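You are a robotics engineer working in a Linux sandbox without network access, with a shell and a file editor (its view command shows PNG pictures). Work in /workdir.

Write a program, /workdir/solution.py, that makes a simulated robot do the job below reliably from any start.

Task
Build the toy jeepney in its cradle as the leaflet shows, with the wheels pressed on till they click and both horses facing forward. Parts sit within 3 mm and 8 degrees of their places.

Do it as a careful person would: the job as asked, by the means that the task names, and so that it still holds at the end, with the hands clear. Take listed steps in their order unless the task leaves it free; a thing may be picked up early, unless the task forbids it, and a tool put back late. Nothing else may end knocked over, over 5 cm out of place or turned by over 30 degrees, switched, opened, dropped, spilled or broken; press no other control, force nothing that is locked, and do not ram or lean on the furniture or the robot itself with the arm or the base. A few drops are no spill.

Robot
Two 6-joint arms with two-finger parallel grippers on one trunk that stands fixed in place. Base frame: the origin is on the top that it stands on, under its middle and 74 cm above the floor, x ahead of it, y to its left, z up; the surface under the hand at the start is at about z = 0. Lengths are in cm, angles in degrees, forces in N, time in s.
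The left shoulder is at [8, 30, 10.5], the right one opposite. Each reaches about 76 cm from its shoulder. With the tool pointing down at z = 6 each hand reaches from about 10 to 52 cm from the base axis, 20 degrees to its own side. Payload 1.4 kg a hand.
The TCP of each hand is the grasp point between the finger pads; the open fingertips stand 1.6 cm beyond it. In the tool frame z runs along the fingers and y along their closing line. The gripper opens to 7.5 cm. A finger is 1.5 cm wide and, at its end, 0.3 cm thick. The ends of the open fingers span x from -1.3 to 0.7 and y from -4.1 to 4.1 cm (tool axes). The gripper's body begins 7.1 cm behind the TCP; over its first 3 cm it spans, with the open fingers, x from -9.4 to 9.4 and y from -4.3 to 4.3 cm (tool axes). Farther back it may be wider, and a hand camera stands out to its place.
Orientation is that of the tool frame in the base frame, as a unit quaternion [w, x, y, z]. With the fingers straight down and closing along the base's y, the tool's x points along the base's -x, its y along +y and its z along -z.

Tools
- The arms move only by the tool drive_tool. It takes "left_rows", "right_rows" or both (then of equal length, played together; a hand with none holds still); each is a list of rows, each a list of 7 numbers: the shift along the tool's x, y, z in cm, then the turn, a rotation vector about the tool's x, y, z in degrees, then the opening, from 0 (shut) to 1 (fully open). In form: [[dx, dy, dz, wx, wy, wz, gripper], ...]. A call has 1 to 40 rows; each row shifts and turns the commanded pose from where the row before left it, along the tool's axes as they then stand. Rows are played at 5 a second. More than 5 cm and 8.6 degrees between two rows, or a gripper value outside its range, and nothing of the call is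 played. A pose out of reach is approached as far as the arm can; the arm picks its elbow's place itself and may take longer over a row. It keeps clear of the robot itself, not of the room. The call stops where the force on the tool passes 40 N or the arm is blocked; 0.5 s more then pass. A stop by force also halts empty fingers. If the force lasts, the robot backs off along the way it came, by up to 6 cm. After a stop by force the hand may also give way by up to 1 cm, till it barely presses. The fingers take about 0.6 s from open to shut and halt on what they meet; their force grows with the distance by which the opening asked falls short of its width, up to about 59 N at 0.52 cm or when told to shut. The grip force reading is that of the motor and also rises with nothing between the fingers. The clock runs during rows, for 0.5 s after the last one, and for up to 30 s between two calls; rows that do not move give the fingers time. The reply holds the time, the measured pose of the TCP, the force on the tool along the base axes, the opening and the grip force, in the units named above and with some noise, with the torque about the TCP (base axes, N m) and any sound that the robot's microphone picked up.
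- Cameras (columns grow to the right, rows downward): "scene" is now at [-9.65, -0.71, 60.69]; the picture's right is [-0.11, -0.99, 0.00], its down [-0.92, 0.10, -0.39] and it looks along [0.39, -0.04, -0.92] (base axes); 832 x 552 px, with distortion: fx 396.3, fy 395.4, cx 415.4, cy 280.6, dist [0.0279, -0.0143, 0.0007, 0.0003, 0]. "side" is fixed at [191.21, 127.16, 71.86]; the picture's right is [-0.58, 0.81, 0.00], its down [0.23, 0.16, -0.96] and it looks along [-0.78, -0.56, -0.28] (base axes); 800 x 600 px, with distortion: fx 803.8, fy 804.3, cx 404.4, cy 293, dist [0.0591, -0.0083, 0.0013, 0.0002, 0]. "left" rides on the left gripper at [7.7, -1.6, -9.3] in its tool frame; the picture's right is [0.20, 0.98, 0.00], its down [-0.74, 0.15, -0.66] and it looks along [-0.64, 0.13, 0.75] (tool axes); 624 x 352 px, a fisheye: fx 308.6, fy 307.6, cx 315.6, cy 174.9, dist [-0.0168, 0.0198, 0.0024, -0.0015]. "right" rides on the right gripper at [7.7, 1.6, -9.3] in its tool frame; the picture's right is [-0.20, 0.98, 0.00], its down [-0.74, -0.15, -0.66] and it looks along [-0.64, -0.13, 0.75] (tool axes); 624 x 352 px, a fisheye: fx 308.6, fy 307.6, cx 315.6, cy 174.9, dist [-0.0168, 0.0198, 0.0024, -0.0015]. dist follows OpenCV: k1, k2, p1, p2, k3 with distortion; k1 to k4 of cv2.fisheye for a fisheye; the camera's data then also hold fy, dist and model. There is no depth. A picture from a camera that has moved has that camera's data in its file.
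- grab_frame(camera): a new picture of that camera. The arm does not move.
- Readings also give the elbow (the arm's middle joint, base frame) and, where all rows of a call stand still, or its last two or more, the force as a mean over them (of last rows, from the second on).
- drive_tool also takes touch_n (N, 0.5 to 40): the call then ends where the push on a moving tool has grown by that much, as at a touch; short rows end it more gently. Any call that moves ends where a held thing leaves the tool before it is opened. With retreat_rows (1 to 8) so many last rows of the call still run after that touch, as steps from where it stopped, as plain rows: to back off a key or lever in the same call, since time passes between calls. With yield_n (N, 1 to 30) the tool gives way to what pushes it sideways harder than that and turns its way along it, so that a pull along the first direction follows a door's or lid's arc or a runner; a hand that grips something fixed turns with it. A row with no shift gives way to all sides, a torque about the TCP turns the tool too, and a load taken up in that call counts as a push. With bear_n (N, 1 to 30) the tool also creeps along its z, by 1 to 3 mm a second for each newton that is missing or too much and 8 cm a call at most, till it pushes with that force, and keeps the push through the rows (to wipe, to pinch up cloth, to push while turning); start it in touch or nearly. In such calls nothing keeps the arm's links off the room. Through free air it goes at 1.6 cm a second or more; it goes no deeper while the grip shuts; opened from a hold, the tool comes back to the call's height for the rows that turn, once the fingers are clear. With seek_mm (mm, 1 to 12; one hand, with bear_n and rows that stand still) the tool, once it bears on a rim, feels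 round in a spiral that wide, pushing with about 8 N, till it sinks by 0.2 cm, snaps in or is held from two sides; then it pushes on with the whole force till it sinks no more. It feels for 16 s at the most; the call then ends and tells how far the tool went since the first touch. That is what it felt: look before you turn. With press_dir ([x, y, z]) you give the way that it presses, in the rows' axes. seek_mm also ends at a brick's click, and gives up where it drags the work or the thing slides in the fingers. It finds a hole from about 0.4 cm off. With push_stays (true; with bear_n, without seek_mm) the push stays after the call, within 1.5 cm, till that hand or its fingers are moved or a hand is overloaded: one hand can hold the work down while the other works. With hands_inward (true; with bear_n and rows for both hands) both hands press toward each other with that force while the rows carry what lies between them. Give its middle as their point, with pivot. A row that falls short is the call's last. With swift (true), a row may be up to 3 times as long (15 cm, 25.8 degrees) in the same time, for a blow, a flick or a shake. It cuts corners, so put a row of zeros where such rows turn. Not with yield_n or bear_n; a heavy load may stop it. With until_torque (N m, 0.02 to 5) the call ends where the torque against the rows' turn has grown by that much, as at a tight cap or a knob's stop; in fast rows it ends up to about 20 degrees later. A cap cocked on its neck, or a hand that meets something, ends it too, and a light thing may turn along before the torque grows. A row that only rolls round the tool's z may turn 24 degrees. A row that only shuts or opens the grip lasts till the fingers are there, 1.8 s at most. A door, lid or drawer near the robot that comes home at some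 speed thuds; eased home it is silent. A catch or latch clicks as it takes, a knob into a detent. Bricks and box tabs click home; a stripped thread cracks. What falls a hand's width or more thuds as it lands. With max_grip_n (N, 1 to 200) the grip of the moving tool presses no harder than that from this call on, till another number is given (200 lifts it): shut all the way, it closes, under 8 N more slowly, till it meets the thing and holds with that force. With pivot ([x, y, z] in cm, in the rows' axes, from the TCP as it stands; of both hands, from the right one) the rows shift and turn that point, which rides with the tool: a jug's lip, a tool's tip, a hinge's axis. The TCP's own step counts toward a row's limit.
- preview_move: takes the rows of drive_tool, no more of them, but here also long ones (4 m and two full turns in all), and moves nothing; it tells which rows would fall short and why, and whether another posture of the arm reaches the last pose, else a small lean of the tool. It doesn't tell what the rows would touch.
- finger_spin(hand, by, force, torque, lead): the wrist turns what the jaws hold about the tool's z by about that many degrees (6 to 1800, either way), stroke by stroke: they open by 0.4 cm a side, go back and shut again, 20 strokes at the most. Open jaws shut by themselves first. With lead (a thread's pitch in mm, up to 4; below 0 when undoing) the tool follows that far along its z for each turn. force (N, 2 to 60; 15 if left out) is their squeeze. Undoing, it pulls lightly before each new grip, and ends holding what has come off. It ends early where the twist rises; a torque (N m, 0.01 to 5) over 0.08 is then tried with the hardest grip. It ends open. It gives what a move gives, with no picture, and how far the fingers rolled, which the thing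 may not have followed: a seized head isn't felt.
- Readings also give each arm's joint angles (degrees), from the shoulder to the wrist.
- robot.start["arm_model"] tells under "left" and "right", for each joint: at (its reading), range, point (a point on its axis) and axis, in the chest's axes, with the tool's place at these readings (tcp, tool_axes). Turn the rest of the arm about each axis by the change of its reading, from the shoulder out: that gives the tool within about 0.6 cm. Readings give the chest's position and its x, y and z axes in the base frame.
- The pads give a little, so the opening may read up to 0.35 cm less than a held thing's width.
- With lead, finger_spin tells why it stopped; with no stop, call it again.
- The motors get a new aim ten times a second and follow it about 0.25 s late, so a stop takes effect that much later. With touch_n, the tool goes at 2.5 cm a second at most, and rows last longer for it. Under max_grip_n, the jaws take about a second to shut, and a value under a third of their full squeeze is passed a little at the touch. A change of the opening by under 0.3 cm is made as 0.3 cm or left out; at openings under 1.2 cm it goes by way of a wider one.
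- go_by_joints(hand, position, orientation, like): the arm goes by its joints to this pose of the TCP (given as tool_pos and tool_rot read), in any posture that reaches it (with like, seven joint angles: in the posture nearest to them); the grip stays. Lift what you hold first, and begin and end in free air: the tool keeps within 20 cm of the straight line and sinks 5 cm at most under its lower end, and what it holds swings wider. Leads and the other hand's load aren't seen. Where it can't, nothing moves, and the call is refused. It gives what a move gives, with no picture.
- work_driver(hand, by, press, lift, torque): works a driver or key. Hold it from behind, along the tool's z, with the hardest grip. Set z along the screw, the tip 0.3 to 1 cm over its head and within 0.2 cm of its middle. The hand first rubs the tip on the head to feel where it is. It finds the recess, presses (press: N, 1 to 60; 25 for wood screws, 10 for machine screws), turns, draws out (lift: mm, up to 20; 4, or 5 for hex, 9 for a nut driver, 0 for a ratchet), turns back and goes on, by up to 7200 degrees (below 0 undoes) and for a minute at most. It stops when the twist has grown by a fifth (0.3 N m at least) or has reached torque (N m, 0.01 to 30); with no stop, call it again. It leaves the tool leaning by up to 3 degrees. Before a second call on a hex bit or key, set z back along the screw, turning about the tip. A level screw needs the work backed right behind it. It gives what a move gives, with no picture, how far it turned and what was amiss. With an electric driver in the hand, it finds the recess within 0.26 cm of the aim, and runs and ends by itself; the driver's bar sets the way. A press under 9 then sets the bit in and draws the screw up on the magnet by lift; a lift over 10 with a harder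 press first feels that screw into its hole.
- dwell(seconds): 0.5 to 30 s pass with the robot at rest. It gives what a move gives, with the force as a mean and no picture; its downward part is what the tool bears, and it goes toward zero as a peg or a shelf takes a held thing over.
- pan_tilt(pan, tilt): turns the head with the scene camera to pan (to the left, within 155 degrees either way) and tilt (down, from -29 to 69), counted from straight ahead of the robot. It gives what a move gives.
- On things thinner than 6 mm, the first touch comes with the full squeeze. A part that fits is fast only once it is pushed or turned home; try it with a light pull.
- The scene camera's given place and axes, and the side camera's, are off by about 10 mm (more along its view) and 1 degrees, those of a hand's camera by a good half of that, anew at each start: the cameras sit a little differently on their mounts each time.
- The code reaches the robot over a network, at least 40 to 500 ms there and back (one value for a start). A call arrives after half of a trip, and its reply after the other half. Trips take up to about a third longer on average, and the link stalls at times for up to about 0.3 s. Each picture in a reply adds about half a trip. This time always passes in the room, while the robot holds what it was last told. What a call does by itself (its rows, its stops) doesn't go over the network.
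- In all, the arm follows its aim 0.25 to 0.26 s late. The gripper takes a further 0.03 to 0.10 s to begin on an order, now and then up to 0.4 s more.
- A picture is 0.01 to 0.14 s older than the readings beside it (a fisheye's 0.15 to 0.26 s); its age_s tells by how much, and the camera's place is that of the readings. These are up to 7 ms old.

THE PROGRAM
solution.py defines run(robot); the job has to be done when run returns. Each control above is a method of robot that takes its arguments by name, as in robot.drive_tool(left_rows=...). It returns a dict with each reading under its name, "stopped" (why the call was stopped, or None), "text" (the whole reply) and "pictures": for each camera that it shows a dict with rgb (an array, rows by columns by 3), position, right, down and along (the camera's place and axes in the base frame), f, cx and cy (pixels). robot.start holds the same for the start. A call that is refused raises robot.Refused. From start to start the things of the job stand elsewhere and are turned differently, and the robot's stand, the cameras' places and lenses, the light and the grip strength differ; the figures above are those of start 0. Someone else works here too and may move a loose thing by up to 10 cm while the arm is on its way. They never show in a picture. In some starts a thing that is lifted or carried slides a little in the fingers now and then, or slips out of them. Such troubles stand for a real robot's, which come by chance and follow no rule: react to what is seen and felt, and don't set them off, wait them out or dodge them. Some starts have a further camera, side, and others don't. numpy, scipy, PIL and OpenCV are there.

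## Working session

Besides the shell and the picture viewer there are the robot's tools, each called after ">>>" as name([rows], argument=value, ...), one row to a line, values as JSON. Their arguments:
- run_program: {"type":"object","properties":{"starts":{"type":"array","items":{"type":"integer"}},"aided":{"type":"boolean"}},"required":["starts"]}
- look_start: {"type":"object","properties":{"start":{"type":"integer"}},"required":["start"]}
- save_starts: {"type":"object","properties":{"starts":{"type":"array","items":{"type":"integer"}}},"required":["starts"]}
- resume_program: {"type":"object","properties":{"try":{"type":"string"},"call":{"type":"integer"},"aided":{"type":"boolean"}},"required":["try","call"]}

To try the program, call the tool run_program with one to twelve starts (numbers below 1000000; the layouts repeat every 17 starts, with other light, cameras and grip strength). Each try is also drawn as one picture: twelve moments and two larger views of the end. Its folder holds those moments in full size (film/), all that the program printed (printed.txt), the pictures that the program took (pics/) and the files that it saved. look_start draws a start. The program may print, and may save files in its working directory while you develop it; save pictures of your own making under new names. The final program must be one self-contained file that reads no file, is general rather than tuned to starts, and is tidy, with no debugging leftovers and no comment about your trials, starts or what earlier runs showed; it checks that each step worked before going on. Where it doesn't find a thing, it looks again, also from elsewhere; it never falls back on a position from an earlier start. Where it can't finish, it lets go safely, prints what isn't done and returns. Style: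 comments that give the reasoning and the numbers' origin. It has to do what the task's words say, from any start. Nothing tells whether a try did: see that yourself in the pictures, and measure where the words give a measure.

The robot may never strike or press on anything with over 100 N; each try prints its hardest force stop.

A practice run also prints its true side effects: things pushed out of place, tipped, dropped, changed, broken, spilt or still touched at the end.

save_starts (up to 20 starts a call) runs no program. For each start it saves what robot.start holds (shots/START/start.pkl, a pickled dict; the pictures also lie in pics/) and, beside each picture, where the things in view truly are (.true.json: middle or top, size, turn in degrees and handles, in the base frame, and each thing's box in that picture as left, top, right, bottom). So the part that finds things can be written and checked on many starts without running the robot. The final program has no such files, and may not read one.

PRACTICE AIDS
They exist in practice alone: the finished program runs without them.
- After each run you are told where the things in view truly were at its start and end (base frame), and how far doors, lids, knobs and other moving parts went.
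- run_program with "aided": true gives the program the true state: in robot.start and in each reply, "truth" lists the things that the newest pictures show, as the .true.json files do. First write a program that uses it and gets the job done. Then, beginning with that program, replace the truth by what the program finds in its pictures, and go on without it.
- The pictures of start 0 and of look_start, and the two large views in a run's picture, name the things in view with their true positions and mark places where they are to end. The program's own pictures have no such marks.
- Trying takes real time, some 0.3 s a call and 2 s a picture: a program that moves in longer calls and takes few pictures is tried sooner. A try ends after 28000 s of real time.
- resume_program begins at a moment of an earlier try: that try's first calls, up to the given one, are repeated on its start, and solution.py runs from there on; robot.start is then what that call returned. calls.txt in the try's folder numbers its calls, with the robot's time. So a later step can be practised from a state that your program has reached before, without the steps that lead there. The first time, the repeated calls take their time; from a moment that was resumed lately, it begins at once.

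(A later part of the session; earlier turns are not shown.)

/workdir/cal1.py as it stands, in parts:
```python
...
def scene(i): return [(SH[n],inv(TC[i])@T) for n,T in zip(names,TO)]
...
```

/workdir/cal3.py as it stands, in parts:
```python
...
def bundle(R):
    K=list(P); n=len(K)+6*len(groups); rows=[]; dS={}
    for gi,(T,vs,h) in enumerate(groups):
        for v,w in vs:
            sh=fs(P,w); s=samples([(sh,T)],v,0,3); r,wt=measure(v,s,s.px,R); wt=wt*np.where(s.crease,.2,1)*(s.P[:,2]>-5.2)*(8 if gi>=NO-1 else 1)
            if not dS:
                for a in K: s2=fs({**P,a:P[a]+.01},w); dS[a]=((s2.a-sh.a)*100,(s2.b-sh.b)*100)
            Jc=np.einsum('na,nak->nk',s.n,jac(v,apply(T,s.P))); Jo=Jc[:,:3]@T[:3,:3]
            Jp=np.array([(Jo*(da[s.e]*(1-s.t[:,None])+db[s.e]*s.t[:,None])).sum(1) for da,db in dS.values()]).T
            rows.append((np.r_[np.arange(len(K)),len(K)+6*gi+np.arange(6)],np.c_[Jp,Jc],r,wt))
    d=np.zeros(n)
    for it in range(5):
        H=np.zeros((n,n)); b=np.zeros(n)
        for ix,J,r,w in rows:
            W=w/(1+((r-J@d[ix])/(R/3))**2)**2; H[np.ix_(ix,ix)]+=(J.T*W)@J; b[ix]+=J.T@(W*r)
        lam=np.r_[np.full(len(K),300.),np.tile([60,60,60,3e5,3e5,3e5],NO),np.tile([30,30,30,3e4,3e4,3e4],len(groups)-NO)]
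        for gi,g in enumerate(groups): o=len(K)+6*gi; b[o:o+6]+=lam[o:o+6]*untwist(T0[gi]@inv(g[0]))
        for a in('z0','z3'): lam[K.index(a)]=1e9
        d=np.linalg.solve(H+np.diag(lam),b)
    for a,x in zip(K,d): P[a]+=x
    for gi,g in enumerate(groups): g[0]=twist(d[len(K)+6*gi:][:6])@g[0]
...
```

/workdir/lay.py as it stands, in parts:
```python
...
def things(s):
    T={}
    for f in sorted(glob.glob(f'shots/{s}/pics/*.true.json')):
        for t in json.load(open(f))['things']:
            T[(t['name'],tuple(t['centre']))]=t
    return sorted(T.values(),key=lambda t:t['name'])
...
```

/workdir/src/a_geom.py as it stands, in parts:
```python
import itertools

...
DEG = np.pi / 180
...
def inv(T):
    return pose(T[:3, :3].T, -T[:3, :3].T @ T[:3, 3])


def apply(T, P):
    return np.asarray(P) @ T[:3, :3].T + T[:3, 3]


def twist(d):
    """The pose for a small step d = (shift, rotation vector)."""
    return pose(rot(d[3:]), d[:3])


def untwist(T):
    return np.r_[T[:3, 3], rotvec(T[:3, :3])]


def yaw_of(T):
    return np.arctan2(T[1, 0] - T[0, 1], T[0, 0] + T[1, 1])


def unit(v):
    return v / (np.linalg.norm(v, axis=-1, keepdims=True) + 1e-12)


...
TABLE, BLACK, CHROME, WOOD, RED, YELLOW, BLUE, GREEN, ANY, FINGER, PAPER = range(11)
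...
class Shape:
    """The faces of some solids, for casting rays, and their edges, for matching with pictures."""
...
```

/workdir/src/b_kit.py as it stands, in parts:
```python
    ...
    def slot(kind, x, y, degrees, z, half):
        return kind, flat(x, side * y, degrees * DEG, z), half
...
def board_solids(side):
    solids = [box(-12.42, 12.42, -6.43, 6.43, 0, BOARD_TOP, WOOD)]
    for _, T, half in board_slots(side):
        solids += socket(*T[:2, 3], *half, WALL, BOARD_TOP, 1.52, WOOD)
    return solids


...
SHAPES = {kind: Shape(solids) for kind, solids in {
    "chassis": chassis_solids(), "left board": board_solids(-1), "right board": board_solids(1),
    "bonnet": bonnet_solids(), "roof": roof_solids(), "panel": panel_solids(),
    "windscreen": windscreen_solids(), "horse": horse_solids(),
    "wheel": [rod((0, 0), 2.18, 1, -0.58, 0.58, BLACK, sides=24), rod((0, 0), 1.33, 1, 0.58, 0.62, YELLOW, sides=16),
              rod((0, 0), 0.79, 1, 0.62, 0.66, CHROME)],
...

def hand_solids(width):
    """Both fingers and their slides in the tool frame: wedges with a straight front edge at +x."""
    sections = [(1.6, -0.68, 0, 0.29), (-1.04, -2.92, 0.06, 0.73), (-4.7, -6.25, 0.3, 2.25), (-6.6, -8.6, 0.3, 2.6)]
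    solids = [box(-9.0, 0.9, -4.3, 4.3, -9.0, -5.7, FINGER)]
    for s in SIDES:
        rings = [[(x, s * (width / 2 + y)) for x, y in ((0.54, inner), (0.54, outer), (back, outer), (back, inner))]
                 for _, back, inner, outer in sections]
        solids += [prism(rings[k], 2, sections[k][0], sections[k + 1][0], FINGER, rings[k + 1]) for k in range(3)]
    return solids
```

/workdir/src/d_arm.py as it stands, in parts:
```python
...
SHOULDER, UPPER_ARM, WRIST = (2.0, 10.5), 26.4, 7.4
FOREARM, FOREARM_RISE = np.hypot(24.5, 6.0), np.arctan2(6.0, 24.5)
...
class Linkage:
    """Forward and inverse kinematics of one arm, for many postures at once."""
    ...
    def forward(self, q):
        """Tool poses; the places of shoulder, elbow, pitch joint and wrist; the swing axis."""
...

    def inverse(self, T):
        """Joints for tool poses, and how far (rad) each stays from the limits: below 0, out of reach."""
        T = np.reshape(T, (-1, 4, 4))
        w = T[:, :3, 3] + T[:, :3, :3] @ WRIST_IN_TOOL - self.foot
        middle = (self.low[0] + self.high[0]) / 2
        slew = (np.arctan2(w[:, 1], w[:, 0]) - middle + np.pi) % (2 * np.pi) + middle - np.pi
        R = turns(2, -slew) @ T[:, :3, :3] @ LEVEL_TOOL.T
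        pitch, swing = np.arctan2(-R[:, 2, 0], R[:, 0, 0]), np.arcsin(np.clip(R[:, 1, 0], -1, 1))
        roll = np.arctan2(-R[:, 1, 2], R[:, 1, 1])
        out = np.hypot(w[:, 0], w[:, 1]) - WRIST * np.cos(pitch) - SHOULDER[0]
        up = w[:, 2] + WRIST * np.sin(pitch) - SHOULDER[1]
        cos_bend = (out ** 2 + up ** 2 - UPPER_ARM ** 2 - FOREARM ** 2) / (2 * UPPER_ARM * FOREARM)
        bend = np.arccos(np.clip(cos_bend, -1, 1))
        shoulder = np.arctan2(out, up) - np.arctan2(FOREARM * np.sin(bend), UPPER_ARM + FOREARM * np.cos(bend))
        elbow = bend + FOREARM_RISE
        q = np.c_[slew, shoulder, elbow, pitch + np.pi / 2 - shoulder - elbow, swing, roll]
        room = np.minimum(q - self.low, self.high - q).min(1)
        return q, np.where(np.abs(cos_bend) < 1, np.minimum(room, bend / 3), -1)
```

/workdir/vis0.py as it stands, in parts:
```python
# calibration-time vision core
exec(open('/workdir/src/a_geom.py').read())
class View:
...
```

View /workdir/v/m.jpg

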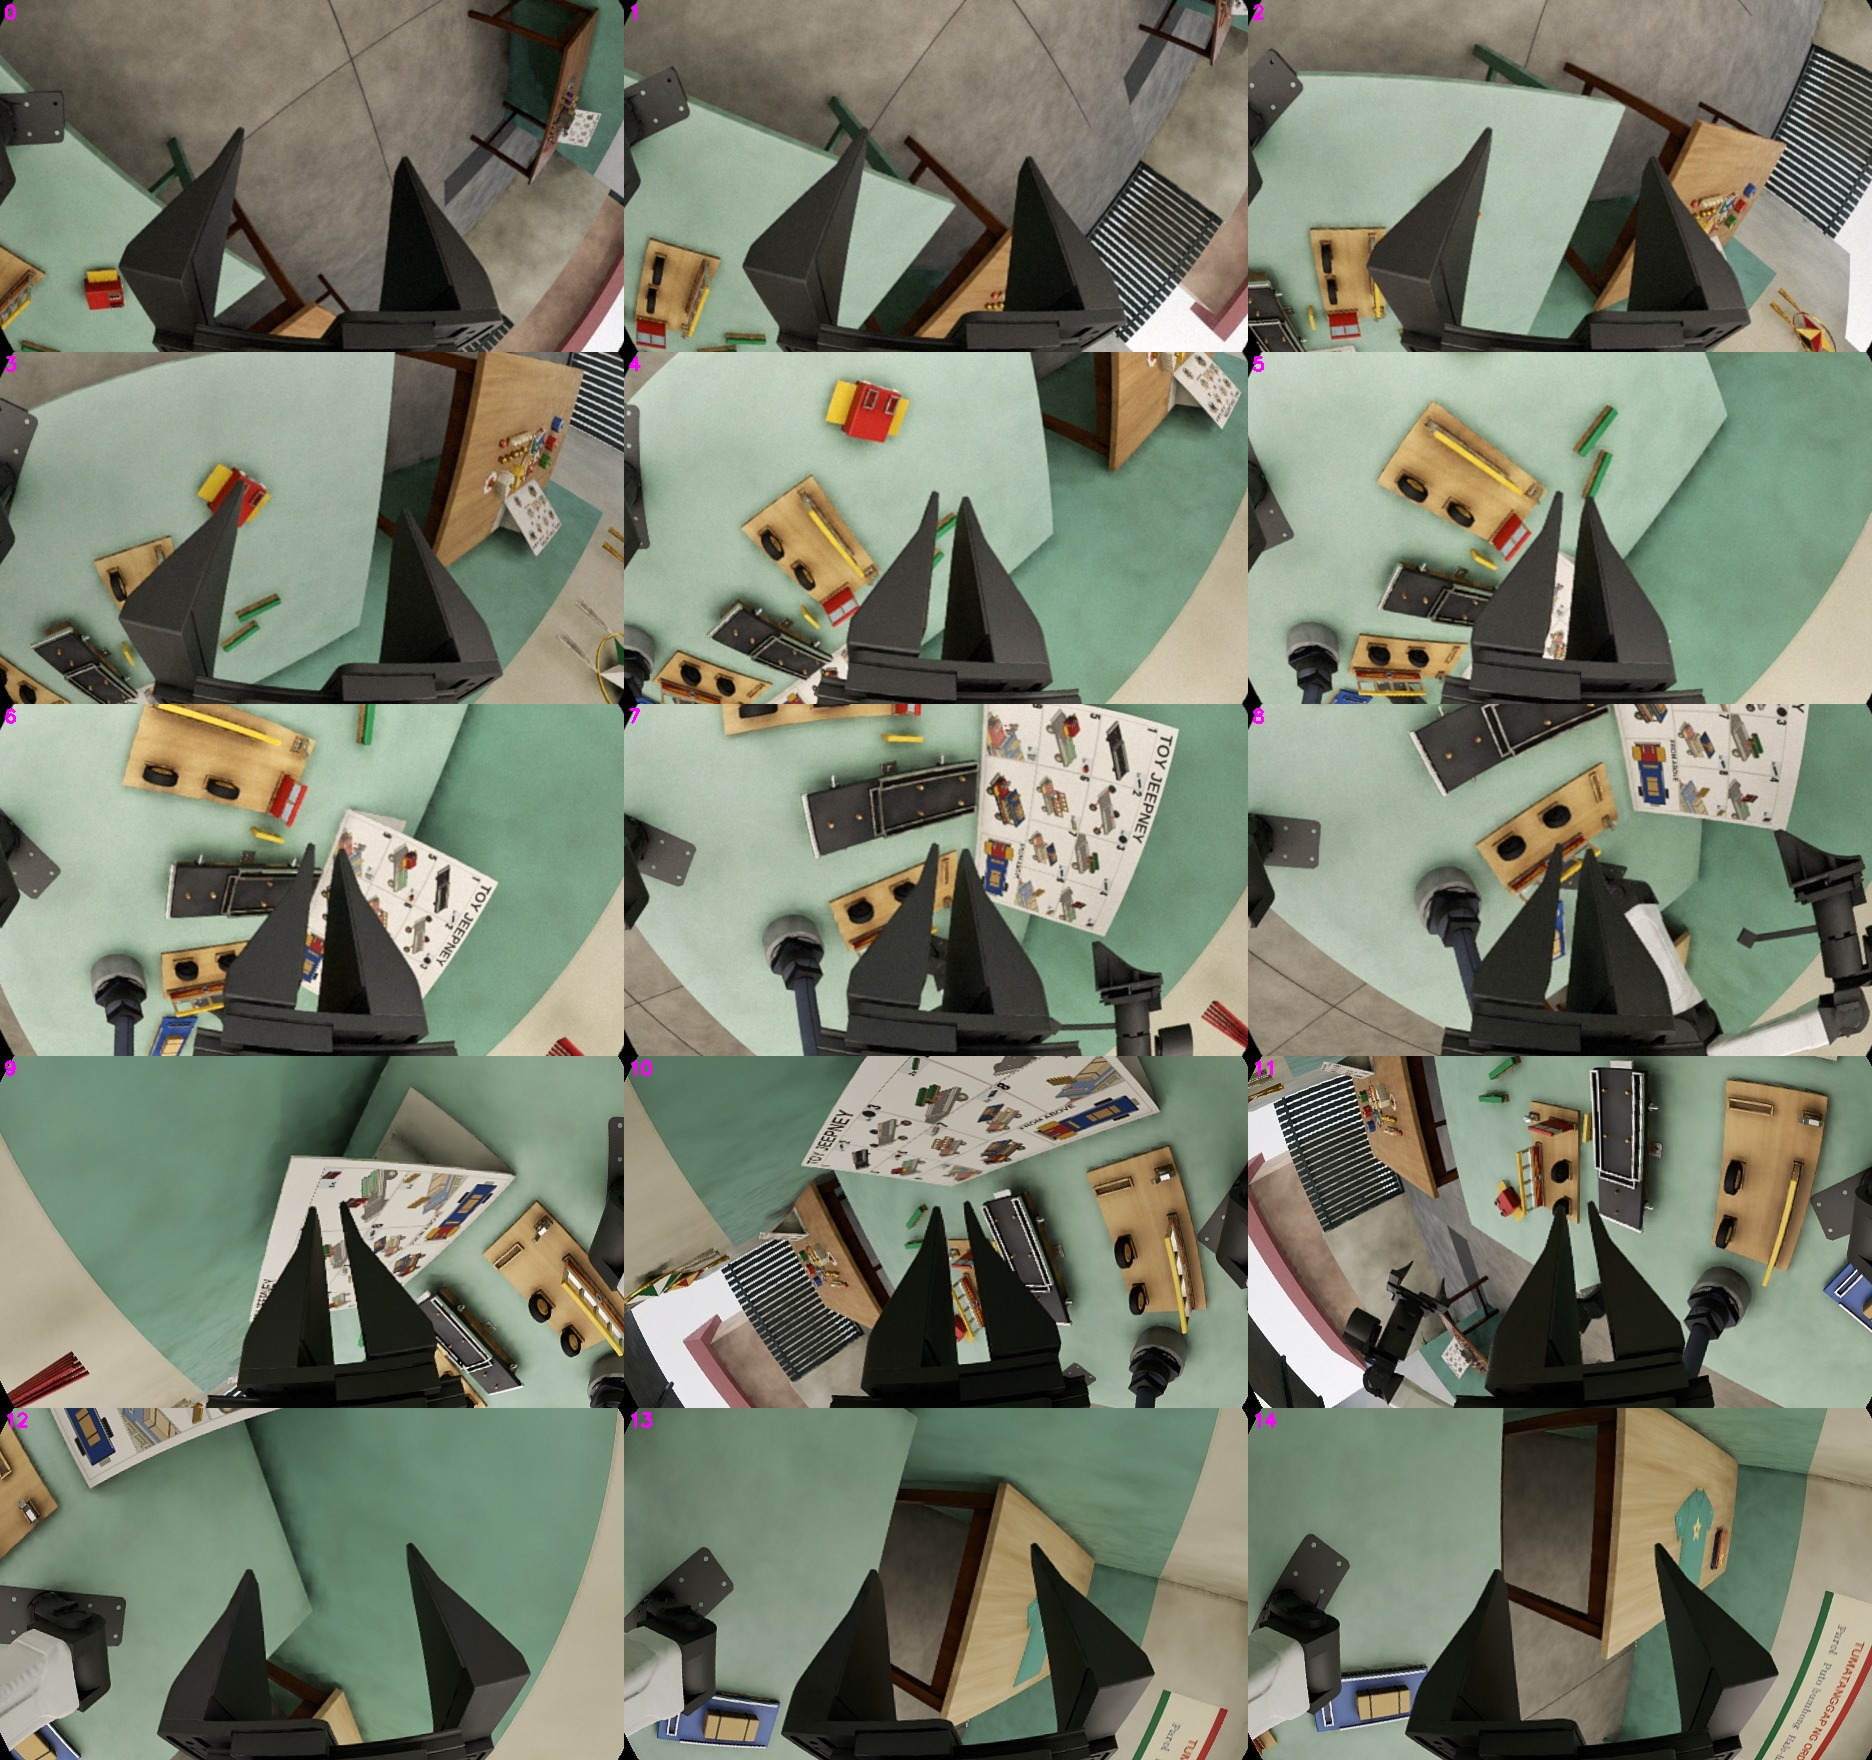

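View /workdir/runs/006_start0/film.png

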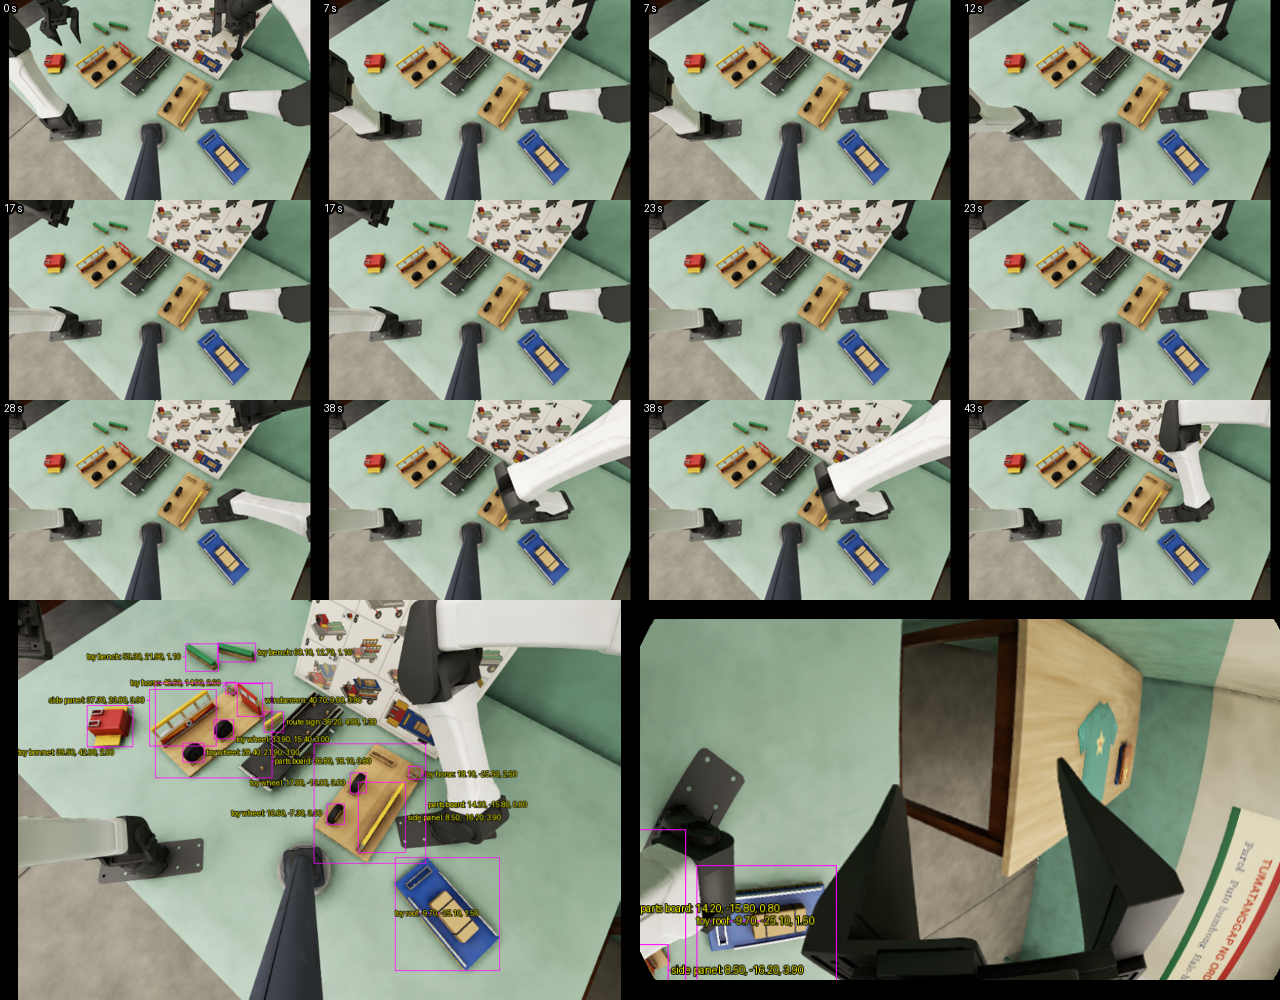

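```bash
cd /workdir
cat > src/c_vision.py <<'E'


# ----------------------------------------------------------------------------------------------
# Pictures. A thing's pose is found by laying the edges of its shape on those in a hand camera's
# picture. A "scene" is a list of (shape, pose in the camera's frame), the thing sought first.
# ----------------------------------------------------------------------------------------------
QUARTER_TURN = np.array([[0.0, 1], [-1, 0]])
IMAGE_CIRCLE = 325      # px; the fisheye's picture is black outside this radius


def ramp(x, zero, one):
    return np.clip((x - zero) / (one - zero), 0, 1)


def colour_classes(image):
    """How well each pixel suits each colour class, for a picture with the table at 200."""
    hue, sat, val = cv2.split(cv2.cvtColor(cv2.GaussianBlur(image, (0, 0), 0.6) + 4, cv2.COLOR_RGB2HSV))

    def near(centre, inner, outer):
        return ramp(np.abs((hue - centre + 180) % 360 - 180), outer, inner)
    dark = ramp(val, 135, 85) * ramp(sat * val, 32, 18)
    classes = {TABLE: near(120, 45, 70) * ramp(sat, 0.5, 0.35) * ramp(val, 45, 90),
               BLACK: dark, FINGER: dark, ANY: np.full_like(val, 0.5),
               CHROME: 0.25 + 0.45 * ramp(val, 60, 130) * ramp(sat, 0.5, 0.25),
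               WOOD: near(34, 7, 16) * ramp(sat, 0.22, 0.38) * ramp(val, 25, 50) * ramp(sat, 0.95, 0.75),
               RED: near(2, 12, 22) * ramp(sat, 0.25, 0.45) * ramp(val, 25, 50),
               YELLOW: near(48, 7, 14) * ramp(sat, 0.28, 0.45) * ramp(val, 35, 70),
               BLUE: near(222, 20, 35) * ramp(sat, 0.15, 0.35) * ramp(val, 15, 35),
               GREEN: near(140, 20, 35) * ramp(sat, 0.3, 0.48) * ramp(val, 15, 35),
               PAPER: near(25, 35, 55) * ramp(sat, 0.36, 0.26) * ramp(val, 85, 120)}
    return (255 * np.stack([classes[c] for c in sorted(classes)], -1)).astype(np.uint8)


class Lens:
    def __init__(self, picture):
        self.size = np.array(picture["rgb"].shape[1::-1])
        self.focal, self.centre = np.array([picture["f"], picture["fy"]]), np.array([picture["cx"], picture["cy"]])
        self.stretch = np.r_[np.asarray(picture["dist"])[::-1], 1]

    def project(self, P):
        r = np.hypot(P[..., 0], P[..., 1]) + 1e-9
        angle = np.arctan2(r, P[..., 2])
        return (angle * np.polyval(self.stretch, angle ** 2) / r)[..., None] * P[..., :2] * self.focal + self.centre

    def rays(self, pixels):
        u = (pixels - self.centre) / self.focal
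        angle = r = np.linalg.norm(u, axis=-1) + 1e-9
        for _ in range(3):
            angle = r / np.polyval(self.stretch, angle ** 2)
        return np.concatenate([u * (np.sin(angle) / r)[..., None], np.cos(angle)[..., None]], -1)

    def shows(self, pixels, margin=5):
        return ((pixels > margin) & (pixels < self.size - 1 - margin)).all(-1) & \
               (np.linalg.norm(pixels - self.centre, axis=-1) < IMAGE_CIRCLE + 5 - margin)

    def flow(self, T, P):
        """How the pixels of a body's points P move with a small step of its pose T."""
        seen = apply(T, P)
        shifts = np.stack([self.project(seen + 1e-3 * axis) - self.project(seen) for axis in T[:3, :3].T], -1) * 1e3
        return np.concatenate([shifts, np.cross(P[:, None], shifts)], -1)


class View(Lens):
    def __init__(self, picture):
        super().__init__(picture)
        # Exposure varies from picture to picture; the lit part of the pale green table sets it right.
        image = picture["rgb"].astype(np.float32)
        red, green, _ = cv2.split(cv2.GaussianBlur(image, (0, 0), 2)[::4, ::4])
        table = green[(green > 1.02 * red) & (green < 1.3 * red) & (green > 70)]
        self.image = image * np.float32(200 / np.percentile(table if len(table) > 100 else green, 80))
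        self.classes = {0: colour_classes(self.image)}

    def suits(self, pixels, colours, blur=0):
        if blur not in self.classes:
            self.classes[blur] = cv2.blur(self.classes[0], (2 * blur + 1, 2 * blur + 1))
        x, y = np.moveaxis(np.clip(pixels + 0.5, 0, self.size - 1).astype(int), -1, 0)
        return self.classes[blur][y, x, colours] / np.float32(255)

    def colours(self, pixels):
        return cv2.remap(self.image, pixels.astype(np.float32), None, cv2.INTER_LINEAR,
                         borderMode=cv2.BORDER_REPLICATE)


def cast(scene, rays):
    """For each ray: distance, index in the scene, colour class and normal of what it meets."""
    n = len(rays)
    depth, who, colour, normal = np.full(n, 1e3), np.full(n, -1), np.full(n, TABLE), np.zeros((n, 3))
    for index, (shape, T) in enumerate(scene):
        centre = apply(T, shape.centre)
        along = rays @ centre
        i = np.flatnonzero((centre @ centre - along ** 2 < shape.radius ** 2) & (along > -shape.radius))
        if len(i):
            d, face = shape.cast(inv(T)[:3, 3], rays[i] @ T[:3, :3])
            nearer = d < depth[i]
            i, face = i[nearer], face[nearer]
            depth[i], who[i], colour[i] = d[nearer], index, shape.colour[face]
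            normal[i] = shape.normal[face] @ T[:3, :3].T
    return depth, who, colour, normal


class Edges:
    """Points on the edges of a scene's first thing that should show, about `gap` pixels apart."""

    def __init__(self, lens, scene, gap, most=400):
        shape, T = scene[0]
        facing = shape.normal @ inv(T)[:3, 3] > shape.offset
        one, other = facing[shape.face1], facing[shape.face2]
        shown = np.where(shape.smooth, one != other, one | other)
        A, B = apply(T, shape.a[shown]), apply(T, shape.b[shown])
        ends = np.r_[0, np.cumsum(np.linalg.norm(unit(A) - unit(B), axis=1) * lens.focal[0])]
        gap = max(gap, ends[-1] / (3 * most))
        marks = np.arange(gap / 2, ends[-1], gap)
        k = np.searchsorted(ends, marks) - 1
        P = A[k] + (B - A)[k] * ((marks - ends[k]) / np.diff(ends)[k])[:, None]
        pixels = lens.project(P)
        normal = unit(lens.project(P + 0.01 * unit(B - A)[k]) - pixels) @ QUARTER_TURN
        keep = lens.shows(pixels) & (P[:, 2] > 1)
        P, pixels, normal = P[keep], pixels[keep], normal[keep]

        # Rays just either side tell whether an edge is hidden, and which colours meet at it.
        hits = cast(scene, lens.rays(np.vstack([pixels - 0.7 * normal, pixels + 0.7 * normal])))
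        depth, who, colour, face = (h.reshape(2, len(P), *h.shape[1:]) for h in hits)
        distance = np.linalg.norm(P, axis=1)
        slack = 0.2 + distance / 200
        own = (who == 0) & (np.abs(depth - distance) < slack)
        step = (colour[0] != colour[1]) | ((face[0] * face[1]).sum(1) < 0.8) | (np.ptp(depth, axis=0) > 2 * slack)
        keep = own.any(0) & (depth.min(0) > distance - slack) & step
        self.points, self.pixels, self.normal = apply(inv(T), P[keep]), pixels[keep], normal[keep]
        self.colour, self.gap = colour[:, keep], gap
        self.plain = (colour[0] != colour[1])[keep]     # two colours meet, so it has to show
        self.flow = lens.flow(T, self.points)
        self.across = np.einsum("na,nak->nk", self.normal, self.flow)

    def doubt(self, cov):
        """How far (px) the edges may be off for this covariance of the pose."""
        return np.sqrt(np.einsum("nak,kl,nal->", self.flow, cov, self.flow) / len(self.flow))

    def find(self, view, reach):
        """For each point, the offset (px) and quality (0..1) of the best edge within `reach`."""
        offsets = np.arange(-reach - 1.5, reach + 1.6, 0.5)
        line = self.pixels[:, None] + offsets[:, None] * self.normal[:, None]
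        profile = sum(view.colours(line + side * (self.normal @ QUARTER_TURN)[:, None]) for side in (-1.5, 0, 1.5)) / 3
        change = profile[:, 4:] - profile[:, :-4] + profile[:, 3:-1] - profile[:, 1:-3]
        strength = np.linalg.norm(change, axis=2) / 1.5
        before, here, after = strength[:, :-2], strength[:, 1:-1], strength[:, 2:]
        offsets, line = offsets[3:-3], line[:, 3:-3]
        peak = offsets + 0.25 * (before - after) / np.minimum(before - 2 * here + after, -1e-6)
        quality = ((here >= before) & (here > after)) / (1 + ((20 + 0.12 * profile[:, 3:-3].mean(2)) / (here + 1e-6)) ** 2)

        # The right colours have to lie on the right sides, and black is darker than all else.
        (aa, ab), (ba, bb) = [[view.suits(line + side * self.normal[:, None], colour[:, None])
                               for side in (-1.7, 1.7)] for colour in self.colour]
        quality *= (0.1 + np.sqrt(aa * bb)) * np.where(aa - ab + bb - ba < -0.1, 0.1, 1)
        dark = np.isin(self.colour, (BLACK, FINGER)).astype(int)
        quality *= np.where((dark[0] - dark[1])[:, None] * change[:, 1:-1].sum(2) < 0, 0.1, 1)
        best = np.arange(len(line)), (quality * np.exp(-(offsets / reach) ** 2)).argmax(1)
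        return np.clip(peak[best], -reach, reach), quality[best]


def rough_step(view, scene, cov, rng):
    """Searches within `cov` for the step that best brings the colours to their sides of the edges.
    Gives the step, its merit (0..1) and the width (px) of the edges that were used."""
    edges = Edges(view, scene, 3, most=130)
    use = edges.plain
    if use.sum() < 6:
        return np.zeros(6), 0, 0
    pixels, normal, flow, (inner, outer) = edges.pixels[use], edges.normal[use], edges.flow[use], edges.colour[:, use]
    blur = int(np.clip(min(edges.doubt(cov) / 3, pixels.std(0).mean() / 5), 1, 5))
    mean, spread, stiffness = np.zeros(6), 2 * cov, np.linalg.inv(cov)
    for count in (400, 150, 150, 150, 150):
        steps = np.vstack([mean, mean + rng.standard_normal((count, 6)) @ np.linalg.cholesky(spread).T])
        moved = pixels + (steps @ flow.reshape(-1, 6).T).reshape(len(steps), -1, 2)
        merit = (view.suits(moved - (blur + 0.5) * normal, inner, blur) *
                 view.suits(moved + (blur + 0.5) * normal, outer, blur)).mean(1)
        best = steps[np.argsort(0.001 * ((steps @ stiffness) * steps).sum(1) - merit)[:20]]
        mean, spread = best.mean(0), 0.8 * np.cov(best.T) + 0.2 * spread
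    return best[0], merit.max(), blur


class Match:
    """The pose of a scene's first thing, which is expected there within the covariance `cov`."""
    LEAST = 10          # edge points needed to say anything
    EDGE_ERROR = 0.6    # px; neighbouring points share their errors, so at most 40 count in full

    def __init__(self, view, scene, cov):
        (shape, start), others = scene[0], scene[1:]
        self.pose, self.score, self.length = start, 0, 0
        edges = Edges(view, scene, 3)
        if len(edges.pixels) < self.LEAST:
            return
        doubt, rng, scale = edges.doubt(cov), np.random.default_rng(0), 1
        while doubt * scale > 2.5:
            step, _, blur = rough_step(view, [(shape, self.pose)] + others, cov * scale ** 2, rng)
            self.pose, scale = self.pose @ twist(step), min(scale / 3, 1.5 * blur / doubt)

        stiffness = np.linalg.inv(cov)
        for reach in (5, 3.5, 2.5) if doubt > 1.2 else (3.5, 2.5):
            if self.pose is not start:
                edges = Edges(view, [(shape, self.pose)] + others, 3)
            if len(edges.pixels) < self.LEAST:
                return
            offset, quality = edges.find(view, reach)
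            weight = quality * np.where(edges.plain, 1, 0.3)
            weight *= min(1, 40 / (weight.sum() + 1e-9)) / self.EDGE_ERROR ** 2
            so_far, step = untwist(inv(start) @ self.pose), np.zeros(6)
            for _ in range(5):
                robust = weight / (1 + (3 * (offset - edges.across @ step) / reach) ** 2) ** 2
                self.info = (edges.across.T * robust) @ edges.across
                step = np.linalg.solve(self.info + stiffness, edges.across.T @ (robust * offset) - stiffness @ so_far)
            self.pose = self.pose @ twist(step)
        fits = quality * np.exp(-(offset - edges.across @ step) ** 2 / 2)
        self.step = untwist(inv(start) @ self.pose)
        self.surprise = np.sqrt(self.step @ stiffness @ self.step)      # in standard deviations
        self.score = np.average(fits, weights=np.where(edges.plain, 1, 0.2))
        self.length = edges.plain.sum() * edges.gap
E
python - <<'E'
import re
s=open('/workdir/src/a_geom.py').read()
s=s.replace('''def yaw_of(T):''','''def adjoint(T):
    """Turns a small step in T's own axes into the same step in the axes that T is given in."""
    R = T[:3, :3]
    return np.block([[R, np.cross(T[:3, 3], R.T).T], [np.zeros((3, 3)), R]])


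def yaw_of(T):''')
open('/workdir/src/a_geom.py','w').write(s)
s=open('/workdir/src/d_arm.py').read()
s=s.replace('''        room = np.minimum(q - self.low, self.high - q).min(1)
        return q, np.where(np.abs(cos_bend) < 1, np.minimum(room, bend / 3), -1)''','''        return q - bias, np.where(np.abs(cos_bend) < 1, self.room(q - bias), -1)

    def room(self, q):
        """Distance (rad) from the limits. A straight elbow counts as one, and so does a wrist within
        7 cm of the slew axis, where small steps of the tool ask for great ones of that joint."""
        forearm, pitch = q[:, 1] + q[:, 2] - FOREARM_RISE, q[:, 1:4].sum(1)
        out = SHOULDER[0] + UPPER_ARM * np.sin(q[:, 1]) + FOREARM * np.sin(forearm) + WRIST * np.sin(pitch)
        return np.c_[q - self.low, self.high - q, (q[:, 2] - FOREARM_RISE) / 3, (out - 7) / 15].min(1)''')
s=s.replace('def inverse(self, T):','def inverse(self, T, bias=0):')
s=s.replace('"""Joints for tool poses, and how far (rad) each stays from the limits: below 0, out of reach."""','"""Joint readings for tool poses, if the joints stand `bias` beyond them; and their room."""')
open('/workdir/src/d_arm.py','w').write(s)
E
cat > src/e_belief.py <<'E'


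# ----------------------------------------------------------------------------------------------
# Belief. One Kalman filter holds the arms' errors and the poses of all things. So every picture
# also calibrates the arm, and the doubt about "this part, seen from that slot" is always known.
# ----------------------------------------------------------------------------------------------
def spread(cm, degrees):
    return np.r_[np.broadcast_to(cm, 3), np.broadcast_to(degrees, 3) * DEG]


class Belief:
    SIZE = 200

    def __init__(self):
        self.cov, self.members, self.used = np.zeros((self.SIZE, self.SIZE)), [], 0

    def enrol(self, member, count):
        self.members.append(member)
        self.used += count
        return slice(self.used - count, self.used)

    def rewrite(self, slot, rows, noise):
        """The errors in `slot` become `rows` times the present errors, plus fresh noise."""
        self.cov[slot] = rows @ self.cov
        self.cov[:, slot] = self.cov @ rows.T
        self.cov[slot, slot] += noise

    def between(self, a, b):
        """The pose of b in the frame of a, and how it depends on the errors."""
        (A, by_a), (B, by_b) = a.locate(), b.locate()
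        T = inv(A) @ B
        return T, by_b - adjoint(inv(T)) @ by_a

    def doubt(self, rows):
        return rows @ self.cov @ rows.T

    def learn(self, rows, cov, step, info):
        """Takes in a fit that began with covariance `cov`, made `step` and brought `info`."""
        gain = self.cov @ rows.T
        change = gain @ np.linalg.solve(cov, step)
        self.cov -= gain @ np.linalg.solve(np.eye(len(step)) + info @ cov, info) @ gain.T
        self.cov = (self.cov + self.cov.T) / 2
        for member in self.members:
            member.nudge(change[member.slot])


class Thing:
    """A body whose pose is reckoned in its holder's frame: table (None), hand or other thing."""

    def __init__(self, belief, kind):
        self.belief, self.kind, self.shape = belief, kind, SHAPES.get(kind)
        self.slot = belief.enrol(self, 6)
        self.holder, self.local = None, None

    @property
    def known(self):
        return self.local is not None

    @property
    def pose(self):
        return self.local if self.holder is None else self.holder.pose @ self.local

    def locate(self):
        T, rows = (np.eye(4), np.zeros((6, Belief.SIZE))) if self.holder is None else self.holder.locate()
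        rows = adjoint(inv(self.local)) @ rows
        rows[:, self.slot] += np.eye(6)
        return T @ self.local, rows

    def nudge(self, step):
        if self.known:
            self.local = self.local @ twist(step)

    def noise(self, sigma):
        """The covariance, in its own axes, for these deviations along its holder's axes."""
        turn = adjoint(pose(self.local[:3, :3].T))
        return turn @ np.diag(sigma ** 2) @ turn.T

    def put(self, holder, local, sigma):
        """Forgets what was known and starts afresh."""
        self.holder, self.local = holder, local
        self.belief.rewrite(self.slot, np.zeros((6, Belief.SIZE)), self.noise(sigma))

    def hand_to(self, holder, sigma):
        """Changes the holder; the thing stays where it is, within `sigma`."""
        self.local, rows = self.locate() if holder is None else self.belief.between(holder, self)
        self.holder = holder
        self.belief.rewrite(self.slot, rows, self.noise(sigma))

    def loosen(self, sigma):
        self.belief.cov[self.slot, self.slot] += self.noise(sigma)


class Hand:
    """Where the fingers truly are, given the joint readings. The errors are those of the joints'
    zeros, their sag under gravity, the arm's foot, and a rest that changes with the posture."""
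    DRIFT = spread(0.08, 0.2)
    MASSES = np.array([1.3, 1.0, 0.7, 0.8]) * 0.098     # upper arm, forearm, wrist, hand; N m per cm

    def __init__(self, belief, model):
        self.belief, self.links = belief, Linkage(model)
        self.slot = belief.enrol(self, 24)
        self.errors, self.q, self.width = np.zeros(24), None, None
        zero, sag = np.full(6, 2.0 * DEG), np.array([0, 0.1, 0.15, 0.6, 0.6, 0.6]) * DEG
        belief.cov[self.slot, self.slot] = np.diag(np.r_[zero, sag, spread(0.2, 0.3), self.DRIFT] ** 2)

    def nudge(self, step):
        self.errors += step

    def stand_at(self, q, width):
        if self.q is not None and q is not self.q:
            kept = 0.98 * np.exp(-np.linalg.norm(q - self.q) / 0.5)
            drift = slice(self.slot.stop - 6, self.slot.stop)
            self.errors[18:] *= kept
            self.belief.rewrite(drift, kept * np.eye(Belief.SIZE)[drift], np.diag(self.DRIFT ** 2) * (1 - kept ** 2))
        self.q, self.width = q, width

    def torques(self, q):
        T, joints, _ = self.links.forward(q + 1e-4 * np.eye(7, 6, -1))
        heights = np.c_[(joints[:, :2, 2] + joints[:, 1:3, 2]) / 2, joints[:, 3, 2], (T @ [1, 0, -9, 1])[:, 2]]
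        return (heights[0] - heights[1:]) @ self.MASSES * 1e4

    def bias(self, q):
        return self.errors[:6] + self.errors[6:12] * self.torques(q)

    def pose_at(self, q):
        return twist(self.errors[12:18]) @ self.links.forward(q + self.bias(q))[0][0] @ twist(self.errors[18:])

    @property
    def pose(self):
        return self.pose_at(self.q)

    @property
    def shape(self):
        return hand_shape(round(self.width, 2))

    def locate(self):
        T = self.pose
        nearby = self.links.forward(self.q + self.bias(self.q) + 1e-4 * np.eye(7, 6, -1))[0]
        steps = inv(nearby[0]) @ nearby[1:] * 1e4
        by_joint = np.c_[steps[:, :3, 3], steps[:, [2, 0, 1], [1, 2, 0]]].T
        rows = np.zeros((6, Belief.SIZE))
        rows[:, self.slot] = np.c_[by_joint, by_joint * self.torques(self.q), adjoint(inv(T)), np.eye(6)]
        return T, rows
E
python - <<'E'
s=open('/workdir/src/b_kit.py').read()
s=s.replace('"left board": board_solids(-1), "right board": board_solids(1)','"left board": board_solids(1), "right board": board_solids(-1)')
s=s.replace('def hand_solids(width):','@functools.lru_cache(maxsize=16)\ndef hand_shape(width):').replace('''FINGER, rings[k + 1]) for k in range(3)]
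    return solids''','''FINGER, rings[k + 1]) for k in range(3)]
    return Shape(solids)''')
open('/workdir/src/b_kit.py','w').write(s)
s=open('/workdir/src/a_geom.py').read()
s=s.replace('import itertools','import functools\nimport itertools')
open('/workdir/src/a_geom.py','w').write(s)
E
```

```text
(no output)
```

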